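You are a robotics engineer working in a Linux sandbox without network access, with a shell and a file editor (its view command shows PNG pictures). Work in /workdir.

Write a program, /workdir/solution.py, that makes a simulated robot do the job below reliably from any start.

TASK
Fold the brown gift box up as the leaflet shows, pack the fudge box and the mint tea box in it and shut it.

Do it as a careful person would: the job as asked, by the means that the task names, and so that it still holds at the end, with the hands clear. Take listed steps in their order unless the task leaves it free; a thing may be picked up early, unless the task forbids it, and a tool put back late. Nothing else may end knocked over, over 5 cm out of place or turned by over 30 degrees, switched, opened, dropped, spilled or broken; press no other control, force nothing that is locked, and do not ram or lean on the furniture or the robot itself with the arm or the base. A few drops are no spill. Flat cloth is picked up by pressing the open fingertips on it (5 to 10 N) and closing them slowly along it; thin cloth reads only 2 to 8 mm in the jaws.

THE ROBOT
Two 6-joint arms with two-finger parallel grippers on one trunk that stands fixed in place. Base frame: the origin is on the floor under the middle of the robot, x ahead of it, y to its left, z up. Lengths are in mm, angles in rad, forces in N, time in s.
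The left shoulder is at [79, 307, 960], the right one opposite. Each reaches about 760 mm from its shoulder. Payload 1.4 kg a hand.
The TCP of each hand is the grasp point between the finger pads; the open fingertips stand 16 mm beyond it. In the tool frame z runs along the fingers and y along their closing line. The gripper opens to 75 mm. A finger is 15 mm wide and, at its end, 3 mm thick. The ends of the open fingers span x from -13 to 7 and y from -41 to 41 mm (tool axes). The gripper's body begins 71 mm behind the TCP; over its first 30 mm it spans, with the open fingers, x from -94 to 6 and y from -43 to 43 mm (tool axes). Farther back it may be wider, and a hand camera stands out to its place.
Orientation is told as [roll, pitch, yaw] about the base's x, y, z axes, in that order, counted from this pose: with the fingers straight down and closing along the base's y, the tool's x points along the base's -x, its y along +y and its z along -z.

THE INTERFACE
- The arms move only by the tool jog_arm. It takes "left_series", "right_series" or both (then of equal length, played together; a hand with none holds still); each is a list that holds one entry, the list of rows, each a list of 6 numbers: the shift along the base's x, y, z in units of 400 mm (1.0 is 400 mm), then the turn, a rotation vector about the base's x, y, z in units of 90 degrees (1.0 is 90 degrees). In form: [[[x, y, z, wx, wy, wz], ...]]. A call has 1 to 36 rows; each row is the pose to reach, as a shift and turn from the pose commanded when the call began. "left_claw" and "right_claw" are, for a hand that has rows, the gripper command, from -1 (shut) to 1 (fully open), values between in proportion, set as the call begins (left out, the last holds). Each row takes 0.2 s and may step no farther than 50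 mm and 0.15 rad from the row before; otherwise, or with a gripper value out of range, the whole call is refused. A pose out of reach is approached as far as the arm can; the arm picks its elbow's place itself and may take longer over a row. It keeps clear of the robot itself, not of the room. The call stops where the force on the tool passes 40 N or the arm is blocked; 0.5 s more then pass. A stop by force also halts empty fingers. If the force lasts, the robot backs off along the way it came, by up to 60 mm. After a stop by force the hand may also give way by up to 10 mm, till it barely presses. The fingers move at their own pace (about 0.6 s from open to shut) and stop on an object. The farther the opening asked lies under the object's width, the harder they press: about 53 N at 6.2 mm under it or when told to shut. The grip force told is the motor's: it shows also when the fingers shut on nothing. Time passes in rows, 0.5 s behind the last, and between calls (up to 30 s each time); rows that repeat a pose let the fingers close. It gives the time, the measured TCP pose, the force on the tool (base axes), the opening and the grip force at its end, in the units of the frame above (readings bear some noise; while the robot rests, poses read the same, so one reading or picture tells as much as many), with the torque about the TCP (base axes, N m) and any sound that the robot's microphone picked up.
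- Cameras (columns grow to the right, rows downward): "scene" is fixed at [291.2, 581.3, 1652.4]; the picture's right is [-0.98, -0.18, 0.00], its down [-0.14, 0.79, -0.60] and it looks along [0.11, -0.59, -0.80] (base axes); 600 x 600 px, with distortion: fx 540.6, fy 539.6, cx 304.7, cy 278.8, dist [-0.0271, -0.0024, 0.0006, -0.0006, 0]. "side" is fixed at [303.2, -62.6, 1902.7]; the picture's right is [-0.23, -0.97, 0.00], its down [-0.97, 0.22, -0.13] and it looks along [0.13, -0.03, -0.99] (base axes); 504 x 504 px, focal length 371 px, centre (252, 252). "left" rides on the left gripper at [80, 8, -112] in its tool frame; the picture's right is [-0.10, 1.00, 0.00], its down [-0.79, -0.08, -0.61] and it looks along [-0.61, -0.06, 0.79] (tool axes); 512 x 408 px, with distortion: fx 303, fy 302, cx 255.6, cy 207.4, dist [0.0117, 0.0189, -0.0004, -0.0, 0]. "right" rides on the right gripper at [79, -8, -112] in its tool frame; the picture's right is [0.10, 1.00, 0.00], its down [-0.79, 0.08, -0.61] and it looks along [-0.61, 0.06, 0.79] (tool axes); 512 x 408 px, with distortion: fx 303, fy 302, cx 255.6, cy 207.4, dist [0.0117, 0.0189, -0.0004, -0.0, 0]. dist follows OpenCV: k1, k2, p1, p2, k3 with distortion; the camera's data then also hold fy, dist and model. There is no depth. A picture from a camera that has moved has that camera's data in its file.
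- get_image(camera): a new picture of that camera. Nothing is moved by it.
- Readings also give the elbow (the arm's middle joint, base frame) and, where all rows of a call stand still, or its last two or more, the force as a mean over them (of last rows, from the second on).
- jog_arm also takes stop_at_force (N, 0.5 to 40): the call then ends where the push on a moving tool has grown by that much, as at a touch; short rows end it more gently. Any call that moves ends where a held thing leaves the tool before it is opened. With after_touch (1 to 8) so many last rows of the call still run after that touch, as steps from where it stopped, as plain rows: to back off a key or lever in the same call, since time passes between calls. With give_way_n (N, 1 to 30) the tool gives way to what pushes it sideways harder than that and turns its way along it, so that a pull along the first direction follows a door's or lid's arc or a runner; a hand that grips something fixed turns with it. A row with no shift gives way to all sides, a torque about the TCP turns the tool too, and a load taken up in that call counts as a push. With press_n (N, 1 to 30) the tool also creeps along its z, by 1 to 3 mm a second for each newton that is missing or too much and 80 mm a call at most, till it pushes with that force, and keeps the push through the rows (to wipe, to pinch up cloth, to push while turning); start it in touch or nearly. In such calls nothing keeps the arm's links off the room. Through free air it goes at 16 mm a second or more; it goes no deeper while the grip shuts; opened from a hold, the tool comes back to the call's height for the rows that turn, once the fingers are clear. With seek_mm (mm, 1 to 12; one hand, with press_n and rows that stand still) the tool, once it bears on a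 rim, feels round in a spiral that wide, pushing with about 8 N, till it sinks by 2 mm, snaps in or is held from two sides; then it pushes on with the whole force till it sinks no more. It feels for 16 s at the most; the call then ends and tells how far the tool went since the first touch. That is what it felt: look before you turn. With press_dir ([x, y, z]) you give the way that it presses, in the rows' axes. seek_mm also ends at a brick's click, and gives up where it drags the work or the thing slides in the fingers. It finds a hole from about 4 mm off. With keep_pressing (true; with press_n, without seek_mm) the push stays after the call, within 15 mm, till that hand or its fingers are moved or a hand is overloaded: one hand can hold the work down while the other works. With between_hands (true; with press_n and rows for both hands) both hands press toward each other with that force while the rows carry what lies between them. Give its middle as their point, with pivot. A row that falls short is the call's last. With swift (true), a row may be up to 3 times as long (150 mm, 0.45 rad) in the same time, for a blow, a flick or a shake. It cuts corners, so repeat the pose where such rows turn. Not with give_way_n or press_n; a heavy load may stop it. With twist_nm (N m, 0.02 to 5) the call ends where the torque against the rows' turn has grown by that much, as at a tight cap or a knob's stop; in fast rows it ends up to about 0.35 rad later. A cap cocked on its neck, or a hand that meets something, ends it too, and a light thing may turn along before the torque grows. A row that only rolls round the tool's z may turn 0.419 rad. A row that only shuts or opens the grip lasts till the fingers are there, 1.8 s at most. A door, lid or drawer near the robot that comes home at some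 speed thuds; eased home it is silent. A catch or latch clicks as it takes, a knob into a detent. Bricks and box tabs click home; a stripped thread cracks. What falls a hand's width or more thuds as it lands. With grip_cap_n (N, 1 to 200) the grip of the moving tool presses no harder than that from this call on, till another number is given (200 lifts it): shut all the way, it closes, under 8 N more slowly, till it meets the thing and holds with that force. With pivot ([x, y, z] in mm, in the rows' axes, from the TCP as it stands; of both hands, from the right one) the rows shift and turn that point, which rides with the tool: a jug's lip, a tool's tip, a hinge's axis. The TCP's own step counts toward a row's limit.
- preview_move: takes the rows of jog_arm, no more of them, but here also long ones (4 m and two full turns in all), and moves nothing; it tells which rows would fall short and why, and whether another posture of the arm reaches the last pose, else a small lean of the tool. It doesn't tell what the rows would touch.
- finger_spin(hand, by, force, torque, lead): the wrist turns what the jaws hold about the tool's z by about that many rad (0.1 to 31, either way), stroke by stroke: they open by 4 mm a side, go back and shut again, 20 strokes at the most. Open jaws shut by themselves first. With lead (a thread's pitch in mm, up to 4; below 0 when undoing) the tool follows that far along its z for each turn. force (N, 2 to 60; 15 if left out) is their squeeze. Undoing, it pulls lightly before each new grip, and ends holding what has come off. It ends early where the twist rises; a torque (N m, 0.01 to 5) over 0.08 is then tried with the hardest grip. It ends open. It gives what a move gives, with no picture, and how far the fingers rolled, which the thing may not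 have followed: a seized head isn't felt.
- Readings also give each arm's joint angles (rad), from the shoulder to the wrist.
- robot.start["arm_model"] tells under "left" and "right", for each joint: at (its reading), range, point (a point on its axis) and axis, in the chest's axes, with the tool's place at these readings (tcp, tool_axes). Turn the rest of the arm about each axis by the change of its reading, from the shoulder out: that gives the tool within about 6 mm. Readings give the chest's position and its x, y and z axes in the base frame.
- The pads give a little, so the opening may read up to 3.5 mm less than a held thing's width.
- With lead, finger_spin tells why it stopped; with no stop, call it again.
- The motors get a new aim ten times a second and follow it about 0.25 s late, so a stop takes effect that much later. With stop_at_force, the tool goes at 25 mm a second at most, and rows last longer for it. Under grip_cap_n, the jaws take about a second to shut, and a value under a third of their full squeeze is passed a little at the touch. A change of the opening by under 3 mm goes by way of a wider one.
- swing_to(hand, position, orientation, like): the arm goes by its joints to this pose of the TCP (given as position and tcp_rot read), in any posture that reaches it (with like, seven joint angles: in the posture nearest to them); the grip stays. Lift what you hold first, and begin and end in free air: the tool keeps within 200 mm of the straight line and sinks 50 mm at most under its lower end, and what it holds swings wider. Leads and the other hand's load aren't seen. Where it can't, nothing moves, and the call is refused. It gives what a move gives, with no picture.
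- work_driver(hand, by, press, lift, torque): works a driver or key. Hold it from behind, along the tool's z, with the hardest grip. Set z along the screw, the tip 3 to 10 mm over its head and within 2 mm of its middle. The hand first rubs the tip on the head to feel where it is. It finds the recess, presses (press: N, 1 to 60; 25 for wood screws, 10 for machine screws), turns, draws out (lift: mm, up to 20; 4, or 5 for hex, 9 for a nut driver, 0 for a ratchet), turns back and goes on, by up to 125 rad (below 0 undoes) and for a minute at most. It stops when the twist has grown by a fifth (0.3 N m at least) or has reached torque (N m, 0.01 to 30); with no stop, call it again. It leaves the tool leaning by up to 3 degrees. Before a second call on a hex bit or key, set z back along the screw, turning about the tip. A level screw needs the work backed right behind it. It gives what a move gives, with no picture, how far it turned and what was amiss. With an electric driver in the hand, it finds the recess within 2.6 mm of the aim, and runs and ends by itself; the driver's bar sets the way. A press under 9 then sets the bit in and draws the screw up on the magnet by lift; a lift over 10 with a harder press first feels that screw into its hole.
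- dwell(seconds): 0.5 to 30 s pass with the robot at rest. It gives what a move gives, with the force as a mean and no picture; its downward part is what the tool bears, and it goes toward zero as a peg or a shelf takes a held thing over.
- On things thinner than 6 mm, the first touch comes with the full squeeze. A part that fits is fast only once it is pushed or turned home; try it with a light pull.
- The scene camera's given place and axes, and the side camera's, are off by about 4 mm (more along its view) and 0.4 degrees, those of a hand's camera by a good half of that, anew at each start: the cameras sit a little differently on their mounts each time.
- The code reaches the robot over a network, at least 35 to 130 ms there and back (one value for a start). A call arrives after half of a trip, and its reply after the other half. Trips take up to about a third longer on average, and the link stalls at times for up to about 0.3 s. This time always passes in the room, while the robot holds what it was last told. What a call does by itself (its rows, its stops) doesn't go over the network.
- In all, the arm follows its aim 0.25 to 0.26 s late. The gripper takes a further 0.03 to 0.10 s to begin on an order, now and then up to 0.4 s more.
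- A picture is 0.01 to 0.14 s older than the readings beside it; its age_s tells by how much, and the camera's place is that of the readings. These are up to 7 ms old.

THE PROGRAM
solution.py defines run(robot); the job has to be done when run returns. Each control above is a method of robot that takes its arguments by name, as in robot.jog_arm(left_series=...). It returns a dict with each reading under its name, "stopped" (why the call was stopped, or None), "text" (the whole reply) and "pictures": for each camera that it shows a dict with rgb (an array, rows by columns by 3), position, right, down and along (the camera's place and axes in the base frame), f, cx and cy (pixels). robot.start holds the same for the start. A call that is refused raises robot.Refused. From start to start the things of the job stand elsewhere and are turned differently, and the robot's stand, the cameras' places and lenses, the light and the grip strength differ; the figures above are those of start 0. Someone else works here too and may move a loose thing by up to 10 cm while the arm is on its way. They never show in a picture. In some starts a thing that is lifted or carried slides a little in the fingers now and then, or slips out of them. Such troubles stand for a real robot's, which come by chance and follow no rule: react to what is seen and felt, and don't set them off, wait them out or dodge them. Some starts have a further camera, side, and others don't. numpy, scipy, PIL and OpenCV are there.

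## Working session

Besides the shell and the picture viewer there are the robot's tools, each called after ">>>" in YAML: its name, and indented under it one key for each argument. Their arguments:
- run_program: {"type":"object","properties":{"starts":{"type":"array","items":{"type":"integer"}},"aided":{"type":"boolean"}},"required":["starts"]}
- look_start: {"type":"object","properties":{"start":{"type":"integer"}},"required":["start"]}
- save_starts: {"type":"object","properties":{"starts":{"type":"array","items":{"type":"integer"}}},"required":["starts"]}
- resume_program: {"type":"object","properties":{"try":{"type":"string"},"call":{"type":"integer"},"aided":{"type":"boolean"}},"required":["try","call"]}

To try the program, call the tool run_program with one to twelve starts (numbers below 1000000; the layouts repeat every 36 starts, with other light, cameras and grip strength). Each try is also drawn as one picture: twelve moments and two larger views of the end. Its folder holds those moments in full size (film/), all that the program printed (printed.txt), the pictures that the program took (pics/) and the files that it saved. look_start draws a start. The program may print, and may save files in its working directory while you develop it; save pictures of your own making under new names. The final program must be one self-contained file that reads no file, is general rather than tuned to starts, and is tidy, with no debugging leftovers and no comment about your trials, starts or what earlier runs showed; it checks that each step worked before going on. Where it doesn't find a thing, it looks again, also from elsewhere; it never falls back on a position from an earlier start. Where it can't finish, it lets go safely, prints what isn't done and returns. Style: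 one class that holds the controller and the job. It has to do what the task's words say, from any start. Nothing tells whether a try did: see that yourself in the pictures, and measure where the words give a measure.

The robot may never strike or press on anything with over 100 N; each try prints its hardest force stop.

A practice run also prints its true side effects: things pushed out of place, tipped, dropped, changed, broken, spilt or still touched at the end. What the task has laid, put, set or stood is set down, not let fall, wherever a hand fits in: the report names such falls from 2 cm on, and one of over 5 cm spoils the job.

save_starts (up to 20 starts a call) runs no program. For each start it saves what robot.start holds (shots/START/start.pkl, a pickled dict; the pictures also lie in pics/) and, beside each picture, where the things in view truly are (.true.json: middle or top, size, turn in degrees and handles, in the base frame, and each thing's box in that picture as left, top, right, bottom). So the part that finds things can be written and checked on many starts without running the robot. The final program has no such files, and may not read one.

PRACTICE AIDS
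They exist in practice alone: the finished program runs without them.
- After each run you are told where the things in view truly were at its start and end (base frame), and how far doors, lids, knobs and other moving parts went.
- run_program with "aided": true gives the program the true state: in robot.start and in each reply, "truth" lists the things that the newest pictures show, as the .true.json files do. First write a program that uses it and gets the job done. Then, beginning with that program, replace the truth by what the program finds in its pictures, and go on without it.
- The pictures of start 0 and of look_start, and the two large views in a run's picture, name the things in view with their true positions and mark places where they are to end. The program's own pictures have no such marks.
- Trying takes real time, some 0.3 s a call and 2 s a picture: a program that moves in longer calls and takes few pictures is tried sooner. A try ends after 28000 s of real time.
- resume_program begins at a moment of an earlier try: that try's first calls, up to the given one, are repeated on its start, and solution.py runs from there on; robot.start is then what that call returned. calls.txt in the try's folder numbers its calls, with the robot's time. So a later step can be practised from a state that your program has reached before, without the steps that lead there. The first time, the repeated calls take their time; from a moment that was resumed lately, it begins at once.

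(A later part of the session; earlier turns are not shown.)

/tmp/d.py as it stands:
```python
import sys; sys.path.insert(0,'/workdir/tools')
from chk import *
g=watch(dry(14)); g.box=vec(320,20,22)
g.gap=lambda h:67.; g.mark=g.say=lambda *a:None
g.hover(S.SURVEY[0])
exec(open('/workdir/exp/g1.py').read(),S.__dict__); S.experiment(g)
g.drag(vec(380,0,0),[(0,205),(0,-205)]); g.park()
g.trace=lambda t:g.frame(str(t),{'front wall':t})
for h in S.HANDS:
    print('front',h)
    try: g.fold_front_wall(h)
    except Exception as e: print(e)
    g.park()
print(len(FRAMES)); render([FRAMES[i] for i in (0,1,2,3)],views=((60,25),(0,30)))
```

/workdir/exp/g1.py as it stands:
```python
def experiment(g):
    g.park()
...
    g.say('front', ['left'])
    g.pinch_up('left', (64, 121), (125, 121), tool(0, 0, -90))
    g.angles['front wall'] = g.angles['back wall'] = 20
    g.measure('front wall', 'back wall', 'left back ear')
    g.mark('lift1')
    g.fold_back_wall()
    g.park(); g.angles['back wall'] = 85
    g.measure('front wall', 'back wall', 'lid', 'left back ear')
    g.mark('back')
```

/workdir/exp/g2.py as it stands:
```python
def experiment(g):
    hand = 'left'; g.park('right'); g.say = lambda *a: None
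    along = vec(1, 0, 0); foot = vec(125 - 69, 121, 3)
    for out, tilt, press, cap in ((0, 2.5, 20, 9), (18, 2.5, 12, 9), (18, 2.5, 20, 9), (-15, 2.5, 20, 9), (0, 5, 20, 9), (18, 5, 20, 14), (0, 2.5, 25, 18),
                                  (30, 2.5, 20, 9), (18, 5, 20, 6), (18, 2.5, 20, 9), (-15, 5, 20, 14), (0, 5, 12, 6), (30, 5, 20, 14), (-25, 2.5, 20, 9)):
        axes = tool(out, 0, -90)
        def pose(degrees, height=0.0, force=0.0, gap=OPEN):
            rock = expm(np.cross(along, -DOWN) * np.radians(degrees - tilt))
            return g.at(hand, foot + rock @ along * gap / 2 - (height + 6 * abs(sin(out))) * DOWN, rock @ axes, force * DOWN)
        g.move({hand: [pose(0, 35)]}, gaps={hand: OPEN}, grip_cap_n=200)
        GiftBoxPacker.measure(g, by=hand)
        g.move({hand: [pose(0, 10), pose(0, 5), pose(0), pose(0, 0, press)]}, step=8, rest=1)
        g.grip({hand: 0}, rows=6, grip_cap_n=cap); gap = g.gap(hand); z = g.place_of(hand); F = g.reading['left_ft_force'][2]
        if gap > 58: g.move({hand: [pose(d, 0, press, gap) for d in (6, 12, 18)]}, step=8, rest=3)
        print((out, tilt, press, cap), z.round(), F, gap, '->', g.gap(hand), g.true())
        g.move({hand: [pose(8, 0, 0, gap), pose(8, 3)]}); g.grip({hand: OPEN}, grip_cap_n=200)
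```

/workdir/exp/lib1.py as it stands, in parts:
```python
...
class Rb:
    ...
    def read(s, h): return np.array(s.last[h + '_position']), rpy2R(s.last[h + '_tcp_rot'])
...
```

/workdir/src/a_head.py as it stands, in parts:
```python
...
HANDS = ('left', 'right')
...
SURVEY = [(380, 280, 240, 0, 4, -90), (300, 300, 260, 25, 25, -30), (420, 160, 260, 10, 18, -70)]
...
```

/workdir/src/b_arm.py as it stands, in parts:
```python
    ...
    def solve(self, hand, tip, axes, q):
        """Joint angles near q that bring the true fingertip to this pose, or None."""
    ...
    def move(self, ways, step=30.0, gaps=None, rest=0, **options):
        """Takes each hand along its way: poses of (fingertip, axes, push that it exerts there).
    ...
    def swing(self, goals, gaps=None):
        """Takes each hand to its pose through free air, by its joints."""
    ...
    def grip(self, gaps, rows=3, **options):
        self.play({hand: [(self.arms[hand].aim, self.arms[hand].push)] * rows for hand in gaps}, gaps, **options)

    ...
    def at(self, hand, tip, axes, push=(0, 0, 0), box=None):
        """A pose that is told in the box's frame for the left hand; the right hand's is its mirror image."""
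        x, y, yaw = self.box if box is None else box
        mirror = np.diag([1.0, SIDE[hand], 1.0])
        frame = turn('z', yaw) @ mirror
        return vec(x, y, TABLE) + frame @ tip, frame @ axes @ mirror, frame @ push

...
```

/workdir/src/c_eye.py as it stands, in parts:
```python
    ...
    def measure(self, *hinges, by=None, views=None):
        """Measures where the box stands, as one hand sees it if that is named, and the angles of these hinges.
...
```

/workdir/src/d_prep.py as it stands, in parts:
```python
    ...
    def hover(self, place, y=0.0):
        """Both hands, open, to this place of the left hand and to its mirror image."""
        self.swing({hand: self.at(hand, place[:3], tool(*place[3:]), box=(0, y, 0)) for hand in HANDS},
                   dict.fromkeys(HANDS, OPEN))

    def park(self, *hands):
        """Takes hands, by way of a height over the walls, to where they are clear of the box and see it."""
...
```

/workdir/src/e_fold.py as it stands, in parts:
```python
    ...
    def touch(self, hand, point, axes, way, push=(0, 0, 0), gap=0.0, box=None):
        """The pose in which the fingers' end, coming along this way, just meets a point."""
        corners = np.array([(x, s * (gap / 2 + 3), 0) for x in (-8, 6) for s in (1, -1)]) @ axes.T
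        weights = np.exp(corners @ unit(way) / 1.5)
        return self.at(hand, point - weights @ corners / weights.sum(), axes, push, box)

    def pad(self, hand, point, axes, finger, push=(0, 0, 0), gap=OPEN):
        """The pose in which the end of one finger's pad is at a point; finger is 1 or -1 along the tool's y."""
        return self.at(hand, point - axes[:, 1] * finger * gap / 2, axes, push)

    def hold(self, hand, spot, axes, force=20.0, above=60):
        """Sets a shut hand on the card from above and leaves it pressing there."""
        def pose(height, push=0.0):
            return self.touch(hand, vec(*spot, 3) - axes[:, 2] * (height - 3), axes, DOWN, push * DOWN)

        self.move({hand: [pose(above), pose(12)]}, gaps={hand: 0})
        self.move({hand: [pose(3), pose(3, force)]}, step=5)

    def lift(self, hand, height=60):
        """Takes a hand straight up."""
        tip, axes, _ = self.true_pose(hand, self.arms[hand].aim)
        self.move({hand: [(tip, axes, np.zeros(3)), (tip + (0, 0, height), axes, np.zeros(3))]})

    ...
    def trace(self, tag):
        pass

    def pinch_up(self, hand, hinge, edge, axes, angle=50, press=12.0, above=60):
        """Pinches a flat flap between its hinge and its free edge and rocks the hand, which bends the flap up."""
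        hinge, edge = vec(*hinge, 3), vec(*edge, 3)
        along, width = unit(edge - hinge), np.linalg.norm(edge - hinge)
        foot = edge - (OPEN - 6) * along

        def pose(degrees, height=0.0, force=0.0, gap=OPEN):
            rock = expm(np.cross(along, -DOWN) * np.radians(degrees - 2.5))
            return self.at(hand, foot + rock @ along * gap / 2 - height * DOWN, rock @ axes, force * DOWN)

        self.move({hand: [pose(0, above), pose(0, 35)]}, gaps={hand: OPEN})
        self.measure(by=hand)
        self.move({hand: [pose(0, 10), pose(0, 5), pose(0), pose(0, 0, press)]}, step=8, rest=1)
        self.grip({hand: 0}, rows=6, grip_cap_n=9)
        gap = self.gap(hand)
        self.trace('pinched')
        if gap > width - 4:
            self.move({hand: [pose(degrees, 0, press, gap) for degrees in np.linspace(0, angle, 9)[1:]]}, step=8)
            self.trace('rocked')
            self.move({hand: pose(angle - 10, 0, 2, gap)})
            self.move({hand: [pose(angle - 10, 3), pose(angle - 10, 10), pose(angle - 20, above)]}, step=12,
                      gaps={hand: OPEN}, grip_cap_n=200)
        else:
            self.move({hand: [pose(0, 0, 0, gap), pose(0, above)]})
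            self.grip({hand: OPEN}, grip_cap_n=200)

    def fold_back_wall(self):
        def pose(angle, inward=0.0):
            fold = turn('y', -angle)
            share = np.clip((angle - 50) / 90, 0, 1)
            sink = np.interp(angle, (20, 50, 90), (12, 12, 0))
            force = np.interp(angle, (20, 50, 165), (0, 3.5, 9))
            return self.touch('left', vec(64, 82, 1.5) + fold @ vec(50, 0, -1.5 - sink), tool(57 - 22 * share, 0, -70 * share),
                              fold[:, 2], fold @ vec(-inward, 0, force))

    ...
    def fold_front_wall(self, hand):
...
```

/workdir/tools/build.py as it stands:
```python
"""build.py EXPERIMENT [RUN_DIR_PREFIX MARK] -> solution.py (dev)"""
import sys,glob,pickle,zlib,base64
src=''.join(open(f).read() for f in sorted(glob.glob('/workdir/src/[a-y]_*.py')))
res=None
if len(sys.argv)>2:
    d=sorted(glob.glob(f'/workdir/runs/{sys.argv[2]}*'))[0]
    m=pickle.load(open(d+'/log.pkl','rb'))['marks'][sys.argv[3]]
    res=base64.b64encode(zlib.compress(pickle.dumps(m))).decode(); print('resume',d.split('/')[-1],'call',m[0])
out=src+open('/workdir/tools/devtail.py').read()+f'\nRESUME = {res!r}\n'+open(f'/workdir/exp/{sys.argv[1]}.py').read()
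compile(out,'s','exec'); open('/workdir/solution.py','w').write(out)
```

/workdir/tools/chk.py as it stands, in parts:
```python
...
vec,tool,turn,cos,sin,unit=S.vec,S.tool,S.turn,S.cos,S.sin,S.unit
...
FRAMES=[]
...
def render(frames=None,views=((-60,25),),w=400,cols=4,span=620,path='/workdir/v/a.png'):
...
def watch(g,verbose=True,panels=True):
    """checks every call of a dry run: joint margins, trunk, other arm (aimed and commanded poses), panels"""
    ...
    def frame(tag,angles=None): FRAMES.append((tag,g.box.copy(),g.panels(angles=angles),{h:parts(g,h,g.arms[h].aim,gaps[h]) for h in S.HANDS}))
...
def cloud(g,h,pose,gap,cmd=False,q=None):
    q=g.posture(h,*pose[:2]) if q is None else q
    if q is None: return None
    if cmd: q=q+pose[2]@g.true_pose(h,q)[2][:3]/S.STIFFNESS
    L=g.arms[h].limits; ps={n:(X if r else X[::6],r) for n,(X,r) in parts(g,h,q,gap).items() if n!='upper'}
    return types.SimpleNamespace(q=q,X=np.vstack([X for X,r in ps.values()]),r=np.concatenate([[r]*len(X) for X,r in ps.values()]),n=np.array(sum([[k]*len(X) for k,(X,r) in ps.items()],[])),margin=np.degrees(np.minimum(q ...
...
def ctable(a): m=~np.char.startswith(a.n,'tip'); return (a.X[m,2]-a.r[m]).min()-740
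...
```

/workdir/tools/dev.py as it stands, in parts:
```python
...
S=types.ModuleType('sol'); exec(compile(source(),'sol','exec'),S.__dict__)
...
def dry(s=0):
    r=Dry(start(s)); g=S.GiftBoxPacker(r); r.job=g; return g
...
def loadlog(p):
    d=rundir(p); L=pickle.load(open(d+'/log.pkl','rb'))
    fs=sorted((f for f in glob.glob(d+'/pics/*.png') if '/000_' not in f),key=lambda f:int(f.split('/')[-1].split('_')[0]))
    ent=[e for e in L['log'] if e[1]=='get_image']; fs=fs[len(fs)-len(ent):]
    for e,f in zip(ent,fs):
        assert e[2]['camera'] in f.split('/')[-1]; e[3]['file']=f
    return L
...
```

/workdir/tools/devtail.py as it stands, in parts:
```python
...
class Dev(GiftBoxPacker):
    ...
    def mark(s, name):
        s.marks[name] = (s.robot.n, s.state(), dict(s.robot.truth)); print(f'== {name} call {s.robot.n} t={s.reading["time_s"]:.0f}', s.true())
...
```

>>> resume_program:
  try: "017_start14"
  call: 48
  aided: true

```text
start 14: the program crashed; ended at 65 s after 3 calls; force stops 0; side effects: none; picture: runs/023_start14/film.png
truly, at the start (base frame, mm): brown gift box middle [305.0, -44.0, 741.0], turned -75.0 degrees; fudge box middle [209.0, 333.0, 750.0], turned -4.0 degrees; brown gift box inside top [309.0, -43.0, 743.0], turned -75.0 degrees; mint tea box middle [247.0, -374.0, 750.0], turned 145.0 degrees; brown gift box left outer wall middle [268.0, 87.0, 741.0], turned to 0.0 degrees (shut 90.0, open 0.0); brown gift box left back ear middle [362.0, 105.0, 741.0], turned to 0.0 degrees (shut 90.0, open 0.0); brown gift box left wall top middle [259.0, 122.0, 741.0], turned to 0.0 degrees (shut 90.0, open 0.0); brown gift box left inner wall middle [249.0, 156.0, 741.0], turned to 0.0 degrees (shut 90.0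, open 0.0); brown gift box back wall middle [398.0, -18.0, 741.0], turned to -0.0 degrees (shut 90.0, open 0.0); brown gift box left front ear middle [179.0, 55.0, 741.0], turned to -0.0 degrees (shut 90.0, open 0.0); brown gift box left lid wing middle [459.0, 119.0, 741.0], turned to 0.0 degrees (shut 90.0, open 0.0); brown gift box right front ear middle [247.0, -193.0, 741.0], turned to -0.0 degrees (shut 90.0, open 0.0); brown gift box right outer wall middle [341.0, -175.0, 741.0], turned to 0.0 degrees (shut 90.0, open 0.0); brown gift box right wall top middle [351.0, -210.0, 741.0], turned to 0.0 degrees (shut 90.0, open 0.0); brown gift box front wall middle [212.0, -70.0, 741.0], turned to 0.0 degrees (shut 90.0, open 0.0); brown gift box lid middle [489.0, 7.0, 741.0], turned to -0.0 degrees (shut 90.0, open 0.0)
truly, at the end (base frame, mm): brown gift box middle [318.0, 13.0, 742.0], turned -70.0 degrees; fudge box middle [209.0, 333.0, 750.0], turned -4.0 degrees; brown gift box inside top [322.0, 14.0, 743.0], turned -70.0 degrees; mint tea box middle [247.0, -374.0, 750.0], turned 145.0 degrees; brown gift box left back ear middle [365.0, 166.0, 742.0], turned to 0.0 degrees (shut 90.0, open 0.0); brown gift box left outer wall middle [272.0, 141.0, 742.0], turned to -0.0 degrees (shut 90.0, open 0.0); brown gift box left lid wing middle [460.0, 187.0, 742.0], turned to 0.1 degrees (shut 90.0, open 0.0); brown gift box left wall top middle [260.0, 174.0, 742.0], turned to 0.1 degrees (shut 90.0, open 0.0); brown gift box back wall middle [409.0, 45.0, 742.0], turned to -0.0 degrees (shut 90.0, open 0.0); brown gift box left inner wall middle [249.0, 208.0, 742.0], turned to 0.1 degrees (shut 90.0, open 0.0); brown gift box lid middle [498.0, 77.0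, 741.0], turned to 0.0 degrees (shut 90.0, open 0.0); brown gift box left front ear middle [185.0, 102.0, 742.0], turned to 0.0 degrees (shut 90.0, open 0.0); brown gift box tuck flap middle [584.0, 107.0, 742.0], turned to -0.0 degrees (shut 90.0, open 0.0); brown gift box front wall middle [227.0, -20.0, 742.0], turned to 0.1 degrees (shut 90.0, open 0.0); brown gift box right inner wall middle [388.0, -183.0, 742.0], turned to 0.0 degrees (shut 90.0, open 0.0); brown gift box right back ear middle [451.0, -77.0, 742.0], turned to 0.1 degrees (shut 90.0, open 0.0)
truly, parts that move: brown gift box left outer wall turns from 90 (shut) to 0 (open) degrees: 0 at the start, 0 to 0 on the way, -0 at the end; brown gift box left back ear turns from 90 (shut) to 0 (open) degrees: 0 at the start, 0 to 0 on the way, 0 at the end; brown gift box left wall top turns from 90 (shut) to 0 (open) degrees: 0 at the start, 0 to 0.1 on the way, 0.1 at the end; brown gift box left inner wall turns from 90 (shut) to 0 (open) degrees: 0 at the start, 0 to 0.1 on the way, 0.1 at the end; brown gift box back wall turns from 90 (shut) to 0 (open) degrees: -0 at the start, -0 to -0 on the way, -0 at the end; brown gift box left front ear turns from 90 (shut) to 0 (open) degrees: -0 at the start, -0 to -0 on the way, 0 at the end; brown gift box left lid wing turns from 90 (shut) to 0 (open) degrees: 0 at the start, 0 to 0.1 on the way, 0.1 at the end; brown gift box right front ear turns from 90 (shut) to 0 (open) degrees: -0 at the start, -0 to 0.1 on the way, 0.1 at the end
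56, in call
    s.log.append((s.n, name, kw, slim, s.job.state() if name == 'get_image' else None))
                                       ~~~~~~~~~~~^^
  File "solution.py", line 865, in state
    def state(s): return pickle.dumps({k: v for k, v in s.__dict__.items() if k not in ('robot', 'reading', 'views')} | {'reading': {k: v for k, v in s.reading.items() if k not in ('pictures', 'truth', 'arm_model')}})
                         ~~~~~~~~~~~~^^^^^^^^^^^^^^^^^^^^^^^^^^^^^^^^^^^^^^^^^^^^^^^^^^^^^^^^^^^^^^^^^^^^^^^^^^^^^^^^^^^^^^^^^^^^^^^^^^^^^^^^^^^^^^^^^^^^^^^^^^^^^^^^^^^^^^^^^^^^^^^^^^^^^^^^^^^^^^^^^^^^^^^^^^^^^^^^^^^^
AttributeError: Can't get local object 'experiment.<locals>.<lambda>'

Traceback (most recent call last):
  File "solution.py", line 894, in run
    pickle.dump(dict(log=g.robot.log, marks=g.marks, end=g.state()), open('log.pkl', 'wb'))
                                                         ~~~~~~~^^
  File "solution.py", line 865, in state
    def state(s): return pickle.dumps({k: v for k, v in s.__dict__.items() if k not in ('robot', 'reading', 'views')} | {'reading': {k: v for k, v in s.reading.items() if k not in ('pictures', 'truth', 'arm_model')}})
                         ~~~~~~~~~~~~^^^^^^^^^^^^^^^^^^^^^^^^^^^^^^^^^^^^^^^^^^^^^^^^^^^^^^^^^^^^^^^^^^^^^^^^^^^^^^^^^^^^^^^^^^^^^^^^^^^^^^^^^^^^^^^^^^^^^^^^^^^^^^^^^^^^^^^^^^^^^^^^^^^^^^^^^^^^^^^^^^^^^^^^^^^^^^^^^^^^
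AttributeError: Can't get local object 'experiment.<locals>.<lambda>'
```

```bash
cd /workdir; sed -i 's/; g.say = lambda \*a: None//' exp/g2.py; python3 tools/build.py g2 017 pose1
```

```text
resume 017_start14 call 48
```

>>> resume_program:
  try: "017_start14"
  call: 48
  aided: true

```text
start 14: the program ran to its end; ended at 232 s after 135 calls; force stops 0; side effects: none; picture: runs/024_start14/film.png
truly, at the start (base frame, mm): brown gift box middle [305.0, -44.0, 741.0], turned -75.0 degrees; fudge box middle [209.0, 333.0, 750.0], turned -4.0 degrees; brown gift box inside top [309.0, -43.0, 743.0], turned -75.0 degrees; mint tea box middle [247.0, -374.0, 750.0], turned 145.0 degrees; brown gift box left outer wall middle [268.0, 87.0, 741.0], turned to 0.0 degrees (shut 90.0, open 0.0); brown gift box left back ear middle [362.0, 105.0, 741.0], turned to 0.0 degrees (shut 90.0, open 0.0); brown gift box left wall top middle [259.0, 122.0, 741.0], turned to 0.0 degrees (shut 90.0, open 0.0); brown gift box left inner wall middle [249.0, 156.0, 741.0], turned to 0.0 degrees (shut 90.0, open 0.0); brown gift box back wall middle [398.0, -18.0, 741.0], turned to -0.0 degrees (shut 90.0, open 0.0); brown gift box left front ear middle [179.0, 55.0, 741.0], turned to -0.0 degrees (shut 90.0, open 0.0); brown gift box left lid wing middle [459.0, 119.0, 741.0], turned to 0.0 degrees (shut 90.0, open 0.0); brown gift box right front ear middle [247.0, -193.0, 741.0], turned to -0.0 degrees (shut 90.0, open 0.0); brown gift box right outer wall middle [341.0, -175.0, 741.0], turned to 0.0 degrees (shut 90.0, open 0.0); brown gift box right wall top middle [351.0, -210.0, 741.0], turned to 0.0 degrees (shut 90.0, open 0.0); brown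 gift box front wall middle [212.0, -70.0, 741.0], turned to 0.0 degrees (shut 90.0, open 0.0); brown gift box lid middle [489.0, 7.0, 741.0], turned to -0.0 degrees (shut 90.0, open 0.0)
truly, at the end (base frame, mm): brown gift box middle [268.0, -1.0, 742.0], turned -73.0 degrees; fudge box middle [209.0, 333.0, 750.0], turned -4.0 degrees; brown gift box inside top [272.0, 1.0, 743.0], turned -73.0 degrees; mint tea box middle [247.0, -374.0, 750.0], turned 145.0 degrees; brown gift box left back ear middle [321.0, 150.0, 743.0], turned to 2.6 degrees (shut 90.0, open 0.0); brown gift box left outer wall middle [228.0, 129.0, 742.0], turned to -0.0 degrees (shut 90.0, open 0.0); brown gift box left lid wing middle [418.0, 168.0, 743.0], turned to 0.0 degrees (shut 90.0, open 0.0); brown gift box left wall top middle [217.0, 163.0, 742.0], turned to 0.1 degrees (shut 90.0, open 0.0); brown gift box back wall middle [361.0, 28.0, 742.0], turned to 1.1 degrees (shut 90.0, open 0.0); brown gift box left inner wall middle [207.0, 197.0, 742.0], turned to -0.0 degrees (shut 90.0, open 0.0); brown gift box lid middle [451.0, 56.0, 743.0], turned to -0.3 degrees (shut 90.0, open 0.0); brown gift box left front ear middle [139.0, 94.0, 742.0], turned to 0.5 degrees (shut 90.0, open 0.0); brown gift box front wall middle [176.0, -29.0, 742.0], turned to 0.0 degrees (shut 90.0, open 0.0); brown gift box tuck flap middle [538.0, 83.0, 744.0], turned to 0.2 degrees (shut 90.0, open 0.0); brown gift box right back ear middle [397.0, -95.0, 742.0], turned to 0.8 degrees (shut 90.0, open 0.0); brown gift box right inner wall middle [330.0, -198.0, 742.0], turned to 0.1 degrees (shut 90.0, open 0.0)
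truly, parts that move: brown gift box left outer wall turns from 90 (shut) to 0 (open) degrees: 0 at the start, -1 to 0.9 on the way, -0 at the end; brown gift box left back ear turns from 90 (shut) to 0 (open) degrees: 0 at the start, -0.3 to 15.1 on the way, 2.6 at the end; brown gift box left wall top turns from 90 (shut) to 0 (open) degrees: 0 at the start, 0 to 0.6 on the way, 0.1 at the end; brown gift box left inner wall turns from 90 (shut) to 0 (open) degrees: 0 at the start, -0.3 to 0.1 on the way, -0 at the end; brown gift box back wall turns from 90 (shut) to 0 (open) degrees: -0 at the start, -0 to 16.5 on the way, 1.1 at the end; brown gift box left front ear turns from 90 (shut) to 0 (open) degrees: -0 at the start, -0 to 0.9 on the way, 0.5 at the end; brown gift box left lid wing turns from 90 (shut) to 0 (open) degrees: 0 at the start, -0.3 to 0.1 on the way, 0 at the end; brown gift box right front ear turns from 90 (shut) to 0 (open) degrees: -0 at the start, -0 to 0.1 on the way, 0.1 at the end
(0, 2.5, 20, 9) [ 95. 123.   4.] 22.0 68.9 -> 66.5 bawa=15 Lbaea=15 box[321, 14, 742]19/0
(18, 2.5, 12, 9) [ 96. 124.   5.] 11.7 63.7 -> 34.4 Lbaea=2 box[321, 14, 742]19/0
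(18, 2.5, 20, 9) [ 97. 122.   6.] 21.7 66.2 -> 65.6 bawa=14 Lbaea=14 box[324, 16, 742]18/0
(-15, 2.5, 20, 9) [ 92. 120.   6.] 21.2 66.9 -> 66.0 bawa=14 Lbaea=15 box[324, 16, 742]17/0
(0, 5, 20, 9) [101. 123.   4.] 21.4 57.7 -> 57.7 Lbaea=2 box[324, 17, 742]17/0
(18, 5, 20, 14) [102. 121.   5.] 23.2 56.7 -> 56.7 Lbaea=2 box[315, 19, 742]14/0
(0, 2.5, 25, 18) [ 94. 122.   5.] 27.1 70.1 -> 68.7 bawa=16 Lbaea=13 box[304, 19, 743]14/1
(30, 2.5, 20, 9) [ 97. 123.   7.] 21.5 63.3 -> 62.8 bawa=15 Lbaea=14 box[303, 17, 743]14/1
(18, 5, 20, 6) [110. 124.   7.] 21.8 35.0 -> 35.0  box[303, 17, 743]14/1
(18, 2.5, 20, 9) [ 96. 123.   5.] 20.7 62.9 -> 62.0 bawa=14 Lbaea=13 box[299, 9, 742]16/0
(-15, 5, 20, 14) [ 99. 122.   6.] 21.0 57.4 -> 57.4 Lbaea=2 box[299, 10, 743]16/1
(0, 5, 12, 6) [102. 123.   4.] 13.0 53.7 -> 53.7  box[291, 11, 742]16/1
(30, 5, 20, 14) [103. 123.   7.] 23.4 50.1 -> 50.1 bawa=2 box[273, 4, 743]15/1
(-25, 2.5, 20, 9) [ 93. 122.   8.] 22.6 70.5 -> 69.0 bawa=15 Lbaea=14 box[269, 0, 741]17/0
```

```bash
cd /workdir; python3 - <<'E'
import sys; sys.path.insert(0,'/workdir/tools')
from chk import *
L=loadlog('022')
for e in L['log'][-9:]:
    if e[1]!='jog_arm': continue
    r=e[3]; print(e[0],r['time_s'],r['right_position'],r['right_ft_force'],r['right_moment'],np.degrees(r['right_joint angles']).round(),r['left_ft_force'])
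    R=np.array(e[2]['right_series'][0]); print('   ',len(R),R[-1,:3]*400,R[-1,3:]*90)
print(R[:,:3]*400,R[:,3:]*90)
print(np.array(e[2]['left_series'][0])[:,:3]*400)
print(r['text'][:300])
E
```

```text
75 102.6 [301.9, -32.4, 856.0] [0.8, 0.1, 0.9] [-0.05, -0.03, 0.02] [ 28.  17.   0. 131.  13.  58.  82.] [-0.3, -0.5, 0.6]
    30 [-82.4 301.3 -90.5] [  22.    58.9 -115.9]
76 104.2 [293.3, -32.9, 762.4] [-0.5, -0.6, 1.0] [0.03, 0.04, 0.04] [ 28.  35.   0. 134.  -8.  58.  82.] [-0.5, -0.6, 1.3]
    5 [  2.    2.  -96.1] [-0.6 -1.2 -0.2]
77 106.2 [296.0, -30.1, 754.7] [-0.2, -2.9, 20.5] [0.09, -0.05, 0.04] [ 29.  37.   0. 134. -10.  59.  83.] [0.1, 0.1, 0.5]
    7 [-38.3 -53.7 -62.2] [-18.3   5.4  -1.2]
82 108.9 [296.1, -30.2, 754.4] [-2.1, -3.1, 23.1] [0.02, -0.15, -0.04] [ 29.  37.   0. 134. -10.  59.  83.] [0.2, 0.1, 0.9]
    4 [-0.4 -0.2 -0.6] [-0.1  0.1 -0. ]
83 110.4 [301.4, -29.7, 755.8] [-0.2, -3.4, 12.1] [-0.04, -0.12, -0.03] [ 29.  37.   0. 134. -12.  59.  83.] [-0.9, -0.3, 1.2]
    9 [-0.7  4.5  2.9] [1.2 0.1 0.4]
[[-2.3 -0.8 -5.5]
 [-1.  -0.3 -2.4]
 [-0.3 -0.1 -0.8]
 [-0.4  1.6  0.8]
 [-0.6  3.3  2. ]
 [-0.6  3.6  2.3]
 [-0.6  3.9  2.5]
 [-0.7  4.2  2.7]
 [-0.7  4.5  2.9]] [[-0.7  0.3 -0.3]
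 [-0.3  0.1 -0.1]
 [-0.1  0.  -0. ]
 [ 0.4  0.1  0.1]
 [ 0.9  0.1  0.3]
 [ 1.   0.1  0.3]
 [ 1.1  0.1  0.4]
 [ 1.1  0.1  0.4]
 [ 1.2  0.1  0.4]]
[[ -0.2 -10.6   9. ]
 [  0.7 -20.9   5.7]
 [  2.7 -30.9   3.8]
 [  8.9 -38.8  13.9]
 [ 11.8 -47.1  19.4]
 [ 18.9 -56.4   8.4]
 [ 22.3 -66.1   6.8]
 [ 25.8 -75.7   5.3]
 [ 29.2 -85.4   3.8]]
time_s: 110.4
left_position: [377.8, 204.5, 751.8]
left_tcp_rot: [-0.974, 0.035, 0.347]
left_ft_force: [-0.9, -0.3, 1.2]
left_moment: [0.01, 0.0, 0.05]
left_finger_gap: 0.0
left_gripper_force: 38.4
left_joint angles: [-0.157, 0.777, 0.0, 2.211, -0.084, 0.616, 0.332]
left_elbow: [262.2, 331.6, 1146.6
```

```bash
cd /workdir; sed -i 's/angle=50, press=12.0, above=60/angle=50, press=20.0, above=60/; s/np.radians(degrees - 2.5))/np.radians(degrees - 1.8))/; s/rows=6, grip_cap_n=9/rows=5, grip_cap_n=10/' src/e_fold.py; python3 /tmp/d.py | head -4; python3 tools/build.py g1 017 pose1
```

```text
call 1 hover : joint 7 r4
call 5 pinch_up<experiment : trunk 22 l.cam/cmd
call 6 grip<pinch_up : trunk 22 l.cam/cmd
call 7 pinch_up<experiment : trunk 29 l.cam/cmd
resume 017_start14 call 48
```

>>> resume_program:
  try: "017_start14"
  call: 48
  aided: true

```text
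start 14: the program ran to its end; ended at 136 s after 47 calls; force stops 0; side effects: none; picture: runs/025_start14/film.png
truly, at the start (base frame, mm): brown gift box middle [305.0, -44.0, 741.0], turned -75.0 degrees; fudge box middle [209.0, 333.0, 750.0], turned -4.0 degrees; brown gift box inside top [309.0, -43.0, 743.0], turned -75.0 degrees; mint tea box middle [247.0, -374.0, 750.0], turned 145.0 degrees; brown gift box left outer wall middle [268.0, 87.0, 741.0], turned to 0.0 degrees (shut 90.0, open 0.0); brown gift box left back ear middle [362.0, 105.0, 741.0], turned to 0.0 degrees (shut 90.0, open 0.0); brown gift box left wall top middle [259.0, 122.0, 741.0], turned to 0.0 degrees (shut 90.0, open 0.0); brown gift box left inner wall middle [249.0, 156.0, 741.0], turned to 0.0 degrees (shut 90.0, open 0.0); brown gift box back wall middle [398.0, -18.0, 741.0], turned to -0.0 degrees (shut 90.0, open 0.0); brown gift box left front ear middle [179.0, 55.0, 741.0], turned to -0.0 degrees (shut 90.0, open 0.0); brown gift box left lid wing middle [459.0, 119.0, 741.0], turned to 0.0 degrees (shut 90.0, open 0.0); brown gift box right front ear middle [247.0, -193.0, 741.0], turned to -0.0 degrees (shut 90.0, open 0.0); brown gift box right outer wall middle [341.0, -175.0, 741.0], turned to 0.0 degrees (shut 90.0, open 0.0); brown gift box right wall top middle [351.0, -210.0, 741.0], turned to 0.0 degrees (shut 90.0, open 0.0); brown gift box front wall middle [212.0, -70.0, 741.0], turned to 0.0 degrees (shut 90.0, open 0.0); brown gift box lid middle [489.0, 7.0, 741.0], turned to -0.0 degrees (shut 90.0, open 0.0)
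truly, at the end (base frame, mm): brown gift box middle [320.0, 7.0, 742.0], turned -72.0 degrees; fudge box middle [209.0, 333.0, 750.0], turned -4.0 degrees; brown gift box inside top [324.0, 8.0, 743.0], turned -72.0 degrees; mint tea box middle [247.0, -374.0, 750.0], turned 145.0 degrees; brown gift box right inner wall middle [382.0, -190.0, 742.0], turned to -0.0 degrees (shut 90.0, open 0.0); brown gift box left lid wing middle [464.0, 175.0, 774.0], turned to 0.1 degrees (shut 90.0, open 0.0); brown gift box right wall top middle [372.0, -157.0, 742.0], turned to -0.0 degrees (shut 90.0, open 0.0); box leaflet middle [629.0, -363.0, 873.0], turned -96.0 degrees; brown gift box left back ear middle [368.0, 147.0, 770.0], turned to 48.0 degrees (shut 90.0, open 0.0); brown gift box left inner wall middle [257.0, 205.0, 742.0], turned to 0.1 degrees (shut 90.0, open 0.0); brown gift box right front ear middle [270.0, -144.0, 753.0], turned to 0.1 degrees (shut 90.0, open 0.0); brown gift box right outer wall middle [361.0, -123.0, 742.0], turned to 0.0 degrees (shut 90.0, open 0.0); brown gift box left wall top middle [268.0, 171.0, 742.0], turned to 0.4 degrees (shut 90.0, open 0.0); brown gift box left outer wall middle [279.0, 137.0, 742.0], turned to 0.0 degrees (shut 90.0, open 0.0); brown gift box right back ear middle [448.0, -87.0, 750.0], turned to 0.1 degrees (shut 90.0, open 0.0); brown gift box lid middle [498.0, 64.0, 774.0], turned to -1.1 degrees (shut 90.0, open 0.0)
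truly, parts that move: brown gift box left outer wall turns from 90 (shut) to 0 (open) degrees: 0 at the start, 0 to 0.8 on the way, 0 at the end; brown gift box left back ear turns from 90 (shut) to 0 (open) degrees: 0 at the start, 0 to 51.8 on the way, 48 at the end; brown gift box left wall top turns from 90 (shut) to 0 (open) degrees: 0 at the start, 0 to 0.4 on the way, 0.4 at the end; brown gift box left inner wall turns from 90 (shut) to 0 (open) degrees: 0 at the start, 0 to 0.1 on the way, 0.1 at the end; brown gift box back wall turns from 90 (shut) to 0 (open) degrees: -0 at the start, -0 to 45 on the way, 15.3 at the end; brown gift box left front ear turns from 90 (shut) to 0 (open) degrees: -0 at the start, -0 to 0.6 on the way, 0.6 at the end; brown gift box left lid wing turns from 90 (shut) to 0 (open) degrees: 0 at the start, -13.9 to 0.1 on the way, 0.1 at the end; brown gift box right front ear turns from 90 (shut) to 0 (open) degrees: -0 at the start, -0 to 0.1 on the way, 0.1 at the end
#55 EST 0.78 [317.1  17.4  19.3] d[-0.4 -0.5 -0. ]  |  box[318, 13, 742]20/0
#57 pinched L[-97 -63   9] e[0 2 7] a0 F[ 0  2 25] g71.8 R[-55 347 189] e[-1  1 -1] a0 F[1 1 0] g74.5 |  box[317, 12, 742]20/0
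#58 rocked L[-84 -64  36] e[-1  1  6] a2 F[-3  4 27] g65.5 R[-56 347 189] e[-1  1 -1] a0 F[2 1 1] g74.5 | frwa=53 box[317, 12, 741]20/0
#60 front L[-97 -64  80] e[-4  1  0] a1 F[ 1 -3  0] g74.4 | frwa=22 box[320, 13, 742]20/0
#65 EST 0.74 [316.9  17.4  19.9] d[-0.2  0.1  0.7]  | frwa=22 box[320, 13, 742]20/0
#67 pinched L[ 91 123   4] e[-2  2  2] a1 F[-1  2 22] g71.4 R[-60 346 189] e[-2  1 -1] a0 F[2 1 1] g74.5 | frwa=22 box[321, 14, 742]20/0
#68 rocked L[ 83 125  29] e[3 4 0] a1 F[ 4  1 23] g60.6 R[-60 346 189] e[-2  1  0] a0 F[ 2 -1  0] g74.5 | bawa=45 frwa=22 Lbaea=27 box[321, 14, 743]20/1
#74 EST 0.78 [312.3  12.8  19.9] d[-4.6 -4.7  0. ] frwa=46 bawa=-0 Lbaea=10 | bawa=14 frwa=22 Lbaea=10 box[315, 9, 757]20/14
== lift1 call 74 t=96 bawa=14 frwa=22 Lbaea=10 box[315, 9, 757]20/14
#81 EST 0.82 [312.6  16.2  19.3] d[ 0.3  3.5 -0.6] bawa=14 | bawa=14 frwa=22 Lbaea=10 box[314, 10, 741]20/0
#83 under L[118  91   5] e[ 4  7 -4] a1 F[-1  8  3] g0.2 R[-31  21  10] e[0 2 2] a0 F[-1  4 21] g0.0 | bawa=13 frwa=22 Lbaea=51 Lliwi=-2 box[316, 10, 741]18/0
#84 50 L[115  91  16] e[  3   8 -13] a3 F[ 5  1 -7] g0.2 R[-29  21  10] e[2 2 3] a0 F[-4  3 23] g0.0 | bawa=28 frwa=22 Lbaea=49 Lliwi=-14 li=-3 box[316, 9, 742]18/0
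#85 90 L[31 91 46] e[-41   9  -6] a9 F[ 1 -1 -2] g0.2 R[-29  21  10] e[2 2 3] a0 F[-5  3 21] g0.0 | bawa=16 frwa=22 Lbaea=52 li=-3 box[317, 9, 741]18/0
#86 128 L[ -2 110  22] e[-42  31 -22] a11 F[ 2  0 -1] g0.2 R[-29  21  10] e[2 2 3] a0 F[-5  4 23] g0.0 | bawa=16 frwa=22 Lbaea=48 li=-3 box[317, 9, 741]18/0
#87 alone L[ -2 110  22] e[-42  32 -22] a11 F[ 2 -1 -2] g0.2 R[-24 225  21] e[ 4  5 -4] a2 F[-2 -1  0] g0.0 | bawa=16 frwa=22 Lbaea=48 li=-3 box[317, 10, 742]18/0
#88 pressed L[-10 114   7] e[-28  37 -10] a10 F[ 1 10 25] g0.2 R[-31 225  22] e[-3  5 -3] a1 F[-3 -2  1] g0.0 | bawa=16 frwa=22 Lbaea=48 li=-3 box[317, 10, 741]18/0
#89 back L[95 85 40] e[ 0  3 -5] a1 F[-1  1  1] g0.2 R[-31 225  22] e[-3  5 -3] a1 F[-2 -1  1] g0.0 | bawa=15 frwa=22 Lbaea=48 box[320, 7, 742]18/0
#95 EST 0.88 [319.   11.3  17.3] d[ 6.4 -5.  -2. ] frwa=20 bawa=20 li=-7 Lbaea=49 | bawa=15 frwa=22 Lbaea=48 box[320, 7, 742]18/0
== back call 95 t=135 bawa=15 frwa=22 Lbaea=48 box[320, 7, 742]18/0
```

```bash
cd /workdir; python3 - <<'E'
s=open('src/e_fold.py').read()
i=s.index('    def fold_back_wall(self):')
s=s[:i]+'''    def fold_front_wall(self):
        def pose(angle, pushing=True, offset=(0, 0, 0)):
            fold = turn('y', angle)
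            radius = np.interp(angle, (20, 45, 90), (66, 58, 48))
            sink = np.interp(angle, (20, 45, 70), (14, 14, 0))
            force = np.interp(angle, (15, 30, 50, 165), (0, 2.5, 4, 9)) * pushing
            way = turn('y', max(angle, 80))[:, 2]
            return self.touch('right', vec(-64, 55, 1.5) + fold @ vec(-radius, 0, -1.5 - sink) + offset,
                              tool(28, np.interp(angle, (40, 130), (5, 25)), -90), way, force * way)

        holding = tool(33, -5, -90)
        self.move({'right': pose(20, False, (-8, 0, 90)), 'left': self.at('left', (38, 85, 80), holding)},
                  gaps=dict.fromkeys(HANDS, 0))
        self.hold('left', (38, 35), holding, 18)
        self.measure('front wall', by='right')
        self.move({'right': [pose(20, False, (-8, 0, z)) for z in (40, 0)]})
        for angles in ((20, 30, 40, 50), (60, 70, 80, 90), (100, 110, 120, 130), (140, 150, 160, 170)):
            self.move({'right': [pose(angle) for angle in angles]}, step=8, rest=1)
            self.trace(angles[-1])
        self.move({'right': [pose(angle, False) for angle in (150, 130, 110, 90, 75)] + [pose(75, False, (0, 0, 60))]}, step=15)
        self.angles['front wall'] = 85
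        self.lift('left', 90)

    def fold_back_wall(self):
        def pose(angle, gap=0.0, incline=0.0, back=0.0, below=0.0, force=0.0):
            fold = turn('y', -angle)
            axes = fold @ turn('z', -25) @ tool(90 - incline)
            point = vec(64, 72, 1.5) + fold @ vec(40, 0, -below) - back * axes[:, 2]
            return self.pad('left', point, axes, 1, fold @ vec(0, 0, force), gap)

        holding = tool(30, 10, -90)
        self.move({'right': self.at('right', (0, 100, 100), holding)}, gaps={'right': 0})
        self.hold('right', (15, 45), holding, 14)
        self.swing({'left': pose(14, 48, 14, 110, -30)}, {'left': 48})
        self.measure('back wall', 'left back ear')
        self.trace(14)
        self.move({'left': [pose(14, 48, 9, back, below) for back, below in ((90, 22), (60, 16), (30, 11), (0, 6))]}, step=12)
        self.trace(14)
        self.move({'left': [pose(25, 48, 5, 0, 3, 1), pose(45, 48, 0, 0, 2, 2.5)]}, step=10)
        self.trace(45)
        self.move({'left': pose(55)}, step=12, rest=3, gaps={'left': 0})
        self.trace(55)
        self.park('right')
        for angle in (90, 120, 150):
            self.move({'left': [pose(a) for a in (angle - 20, angle - 10, angle)]}, step=10, rest=1)
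            self.trace(angle)
        self.move({'left': [pose(a) for a in (135, 120, 105, 90, 78)]}, step=12)
        self.angles['back wall'] = 75
        self.grip({'left': 30})
        self.move({'left': pose(78, back=110)})
        self.trace(75)
'''
s=s.replace("""            self.move({hand: pose(angle - 10, 0, 2, gap)})
            self.move({hand: [pose(angle - 10, 3), pose(angle - 10, 10), pose(angle - 20, above)]}, step=12,""","""            self.move({hand: [pose(degrees, 0, force, gap) for degrees, force in ((35, 12), (22, 2))]}, step=12)
            self.move({hand: [pose(22, 4), pose(22, 12), pose(22, above)]}, step=12,""")
open('src/e_fold.py','w').write(s)
E
cat > exp/g3.py <<'E'
def experiment(g):
    g.park()
    g.move({'left': g.at('left', (-95, -65, 80), tool(18, 0, -90))})
    g.pinch_up('left', (-64, -65), (-128.7, -65), tool(18, 0, -90))
    g.angles['front wall'] = 20
    g.pinch_up('left', (64, 121), (125, 121), tool(0, 0, -90))
    g.angles['back wall'] = 15
    g.mark('lift1')
    g.fold_front_wall()
    g.mark('front')
    g.fold_back_wall()
    g.park()
    g.measure('front wall', 'back wall', 'lid', 'left back ear')
    g.mark('back')
E
cat > /tmp/d.py <<'E'
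import sys; sys.path.insert(0,'/workdir/tools')
from chk import *
g=watch(dry(14)); g.box=vec(320,20,22)
g.gap=lambda h:67.; g.mark=g.say=lambda *a:None
g.hover(S.SURVEY[0])
def tr(t):
    if isinstance(t,int):
        n='front wall' if g.angles['front wall']<80 else 'back wall'; g.frame(str(t),{n:t}); print('   ',t,np.degrees(g.arms['left'].aim).round(),np.degrees(g.arms['right'].aim).round())
g.trace=tr
exec(open('/workdir/exp/g3.py').read(),S.__dict__)
try: S.experiment(g)
except Exception as e: print(e)
print(len(FRAMES)); render(FRAMES[:1]+FRAMES[3:],views=((-30,25),))
E
python3 /tmp/d.py
```

```text
call 1 hover : joint 7 r4
call 5 pinch_up<experiment : trunk 22 l.cam/cmd
call 6 grip<pinch_up : trunk 22 l.cam/cmd
call 7 pinch_up<experiment : trunk 29 l.cam/cmd
call 19 fold_front_wall<experiment : trunk 13 r.body/aim
call 20 fold_front_wall<experiment : trunk 19 r.body/aim, r.f-/frwa
    50 [ 32.  28. 129.  -2.  67. -32.] [ 45.   9. 146.   7.  68. -62.]
    90 [ 32.  28. 129.  -2.  67. -32.] [ 44.  10. 143.   0.  72. -59.]
    130 [ 32.  28. 129.  -2.  67. -32.] [ 46.  14. 145. -14.  77. -56.]
call 23 fold_front_wall<experiment : arms 23 body/body/aim
    170 [ 32.  28. 129.  -2.  67. -32.] [ 44.  23. 141. -19.  77. -57.]
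call 24 fold_front_wall<experiment : arms 28 body/body/aim
call 27 hold<fold_back_wall : arms 21 f-/f-/aim
call 28 hold<fold_back_wall : arms 18 tip-/f-/aim
call 29 fold_back_wall<experiment : arms 18 tip-/f-/aim
    14 [-14.  48.  97.  67.  23. -48.] [ 39.  34. 118.   8.  65. -66.]
call 30 fold_back_wall<experiment : table 1 l.f+, l.f+/Lliwi, l.f+/Lbaea, l.body/Lliwi, l.f+/bawa, l.f+/li
    14 [  1.  54. 108.  14.  15. -10.] [ 39.  34. 118.   8.  65. -66.]
call 31 fold_back_wall<experiment : l.f+/bawa, l.f+/li, l.f+/Lbaea, l.f+/Lliwi, l.body/Lliwi
    45 [  3.  40. 128.  -8.  19. -20.] [ 39.  34. 118.   8.  65. -66.]
call 32 fold_back_wall<experiment : table 3 l.cam
    55 [  4.  39. 131. -16.  23. -24.] [ 39.  34. 118.   8.  65. -66.]
call 34 fold_back_wall<experiment : table 4 l.cam
    90 [ 13.  28. 156. -54.  42. -31.] [ -4.   5. 106.  61.  78. -82.]
the left arm cannot reach [337. 104. 778.]
9
```

```bash
cd /workdir; cat > /tmp/s.py <<'E'
import sys; sys.path.insert(0,'/workdir/tools')
from chk import *
g=dry(14)
for al in (25,32):
  for box in ((340,40,22),(380,0,10),(380,0,0),(420,0,0),(400,0,-10),(400,-40,0)):
    g.box=vec(*box); r=[]
    for th in (45,75,100,125,150,158):
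        fold=turn('y',-th); axes=fold@turn('z',-al)@tool(90); pose=g.at('left',vec(64,74,1.5)+fold@vec(46,0,0),axes)
        c=cloud(g,'left',pose,3)
        if c is None:
            q=g.solve('left',*pose[:2],np.radians([5,45,120,-40,25,-30])); c=None if q is None else cloud(g,'left',pose,3,q=q)
        r.append('--' if c is None else f'm{c.margin:.0f} z{ctable(c):.0f}')
    print(al,box,' | '.join(r))
E
python3 /tmp/s.py
```

```text
25 (340, 40, 22) m15 z5 | m28 z12 | m16 z13 | -- | -- | --
25 (380, 0, 10) m15 z5 | m25 z12 | m35 z13 | m15 z8 | -- | --
25 (380, 0, 0) -- | m22 z12 | m28 z13 | m33 z8 | -- | --
25 (420, 0, 0) -- | m22 z12 | m27 z13 | m32 z8 | -- | --
25 (400, 0, -10) -- | m19 z12 | m23 z13 | m25 z8 | m13 z-1 | --
25 (400, -40, 0) -- | m23 z12 | m31 z13 | m33 z8 | -- | --
32 (340, 40, 22) m20 z18 | m33 z30 | m19 z31 | -- | -- | --
32 (380, 0, 10) m21 z18 | m31 z30 | m42 z31 | m23 z23 | -- | --
32 (380, 0, 0) -- | m29 z30 | m35 z31 | m31 z23 | -- | --
32 (420, 0, 0) -- | m29 z30 | m35 z31 | m41 z23 | -- | --
32 (400, 0, -10) -- | m17 z30 | m31 z31 | m33 z23 | m10 z8 | --
32 (400, -40, 0) -- | m30 z30 | m38 z31 | m39 z23 | -- | --
```

```bash
cd /workdir; sed -i 's/for al in (25,32)/for al in (28,35)/; s/for box in .*/for box in ((400,0,-20),(440,0,-10),(440,0,-20),(440,0,-30),(400,-50,-20),(400,50,-20)):/; s/(45,75,100,125,150,158)/(100,125,140,150,156,162)/' /tmp/s.py; python3 /tmp/s.py
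```

```text
28 (400, 0, -20) m15 z20 | m14 z15 | m15 z8 | m17 z3 | m18 z-5 | m10 z-14
28 (440, 0, -10) m26 z20 | m27 z15 | m28 z8 | m21 z3 | m10 z-5 | --
28 (440, 0, -20) m13 z20 | m11 z15 | m12 z8 | m14 z3 | m16 z-5 | m17 z-14
28 (440, 0, -30) -- | -- | -- | -- | -- | --
28 (400, -50, -20) m26 z20 | m26 z15 | m26 z8 | m26 z3 | m16 z-5 | m5 z-14
28 (400, 50, -20) m2 z20 | -- | -- | -- | -- | m3 z-14
35 (400, 0, -20) m21 z39 | m21 z30 | m21 z20 | m22 z10 | m15 z-1 | m2 z-11
35 (440, 0, -10) m34 z39 | m34 z30 | m33 z20 | m18 z10 | m7 z-1 | --
35 (440, 0, -20) m19 z39 | m18 z30 | m19 z20 | m21 z10 | m22 z-1 | m12 z-11
35 (440, 0, -30) -- | -- | -- | -- | m4 z-0 | m8 z-11
35 (400, -50, -20) m31 z39 | m31 z30 | m31 z20 | m23 z10 | m11 z-1 | --
35 (400, 50, -20) m10 z39 | m7 z30 | m8 z20 | m10 z10 | m12 z-1 | m11 z-11
```

```bash
cd /workdir; python3 - <<'E'
s=open('src/e_fold.py').read()
s=s.replace("turn('z', -25) @ tool(90 - incline)","turn('z', -32) @ tool(90 - incline)").replace("vec(64, 72, 1.5) + fold @ vec(40, 0, -below)","vec(64, 74, 1.5) + fold @ vec(42, 0, -below)")
s=s.replace("""        self.move({'right': self.at('right', (0, 100, 100), holding)}, gaps={'right': 0})
        self.hold('right', (15, 45), holding, 14)
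        self.swing({'left': pose(14, 48, 14, 110, -30)}, {'left': 48})
""","""        self.swing({'left': pose(14, 48, 20, 110, -50)}, {'left': 48})
        self.move({'right': self.at('right', (0, 100, 100), holding)}, gaps={'right': 0})
        self.hold('right', (15, 45), holding, 14)
""")
s=s.replace("""        for angle in (90, 120, 150):
            self.move({'left': [pose(a) for a in (angle - 20, angle - 10, angle)]}, step=10, rest=1)
            self.trace(angle)
""","""        start, goal = self.box.copy(), vec(420, -30, -16)
        for angles in ((65, 75, 85, 95), (105, 115, 125), (135, 145, 153)):
            way = []
            for angle in angles:
                self.box = start + np.clip((angle - 65) / 60, 0, 1) * (goal - start)
                way.append(pose(angle))
            self.move({'left': way}, step=12, rest=1)
            self.trace(angle)
""").replace("""        self.move({'left': [pose(a) for a in (135, 120, 105, 90, 78)]}, step=12)
""","""        start, goal, way = self.box.copy(), vec(390, 0, 0), []
        for angle in (140, 125, 110, 95, 80):
            self.box = start + np.clip((140 - angle) / 45, 0, 1) * (goal - start)
            way.append(pose(angle))
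        self.move({'left': way}, step=15)
""").replace("pose(78, back=110)","pose(80, back=110)")
open('src/e_fold.py','w').write(s)
E
sed -i "s/render(FRAMES.*/render(FRAMES[4:],views=((-30,25),))/" /tmp/d.py; python3 /tmp/d.py | tail -n +14; python3 tools/build.py g3 017 pose1
```

```text
call 30 fold_back_wall<experiment : joint 7 l4, table 3 l.f+, l.f+/Lliwi, l.body/Lliwi, l.f+/li, l.f+/Lbaea, l.f+/bawa
    14 [  2.  60.  93.  45.  17. -31.] [ 39.  34. 118.   8.  65. -66.]
call 31 fold_back_wall<experiment : l.f+/bawa, l.f+/li, l.f+/Lbaea, l.f+/Lliwi, l.body/Lliwi
    45 [  4.  40. 118.  16.  22. -34.] [ 39.  34. 118.   8.  65. -66.]
    55 [  5.  38. 123.   5.  27. -35.] [ 39.  34. 118.   8.  65. -66.]
    95 [ 16.  34. 122.  -7.  38. -59.] [ -4.   5. 106.  61.  78. -82.]
    125 [ 18.  45. 113. -15.  33. -87.] [ -4.   5. 106.  61.  78. -82.]
call 36 fold_back_wall<experiment : table 0 l.body, l.body/Lfrea, l.f-/frwa, l.f-/Lfrea, l.wrist/Lfrea, l.f+/frwa, l.body/Louwa, l.body/Lwato, l.cam/Linwa
    153 [ 18.  57. 128. -70.  34. -88.] [ -4.   5. 106.  61.  78. -82.]
call 38 grip<fold_back_wall : l.f+/li, l.f+/Lliwi, l.body/Lliwi, l.wrist/Lliwi
call 39 fold_back_wall<experiment : l.f+/Lliwi, l.body/Lliwi
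    75 [  0.  47.  79.  64.  32. -90.] [ -4.   5. 106.  61.  78. -82.]
12
resume 017_start14 call 48
```

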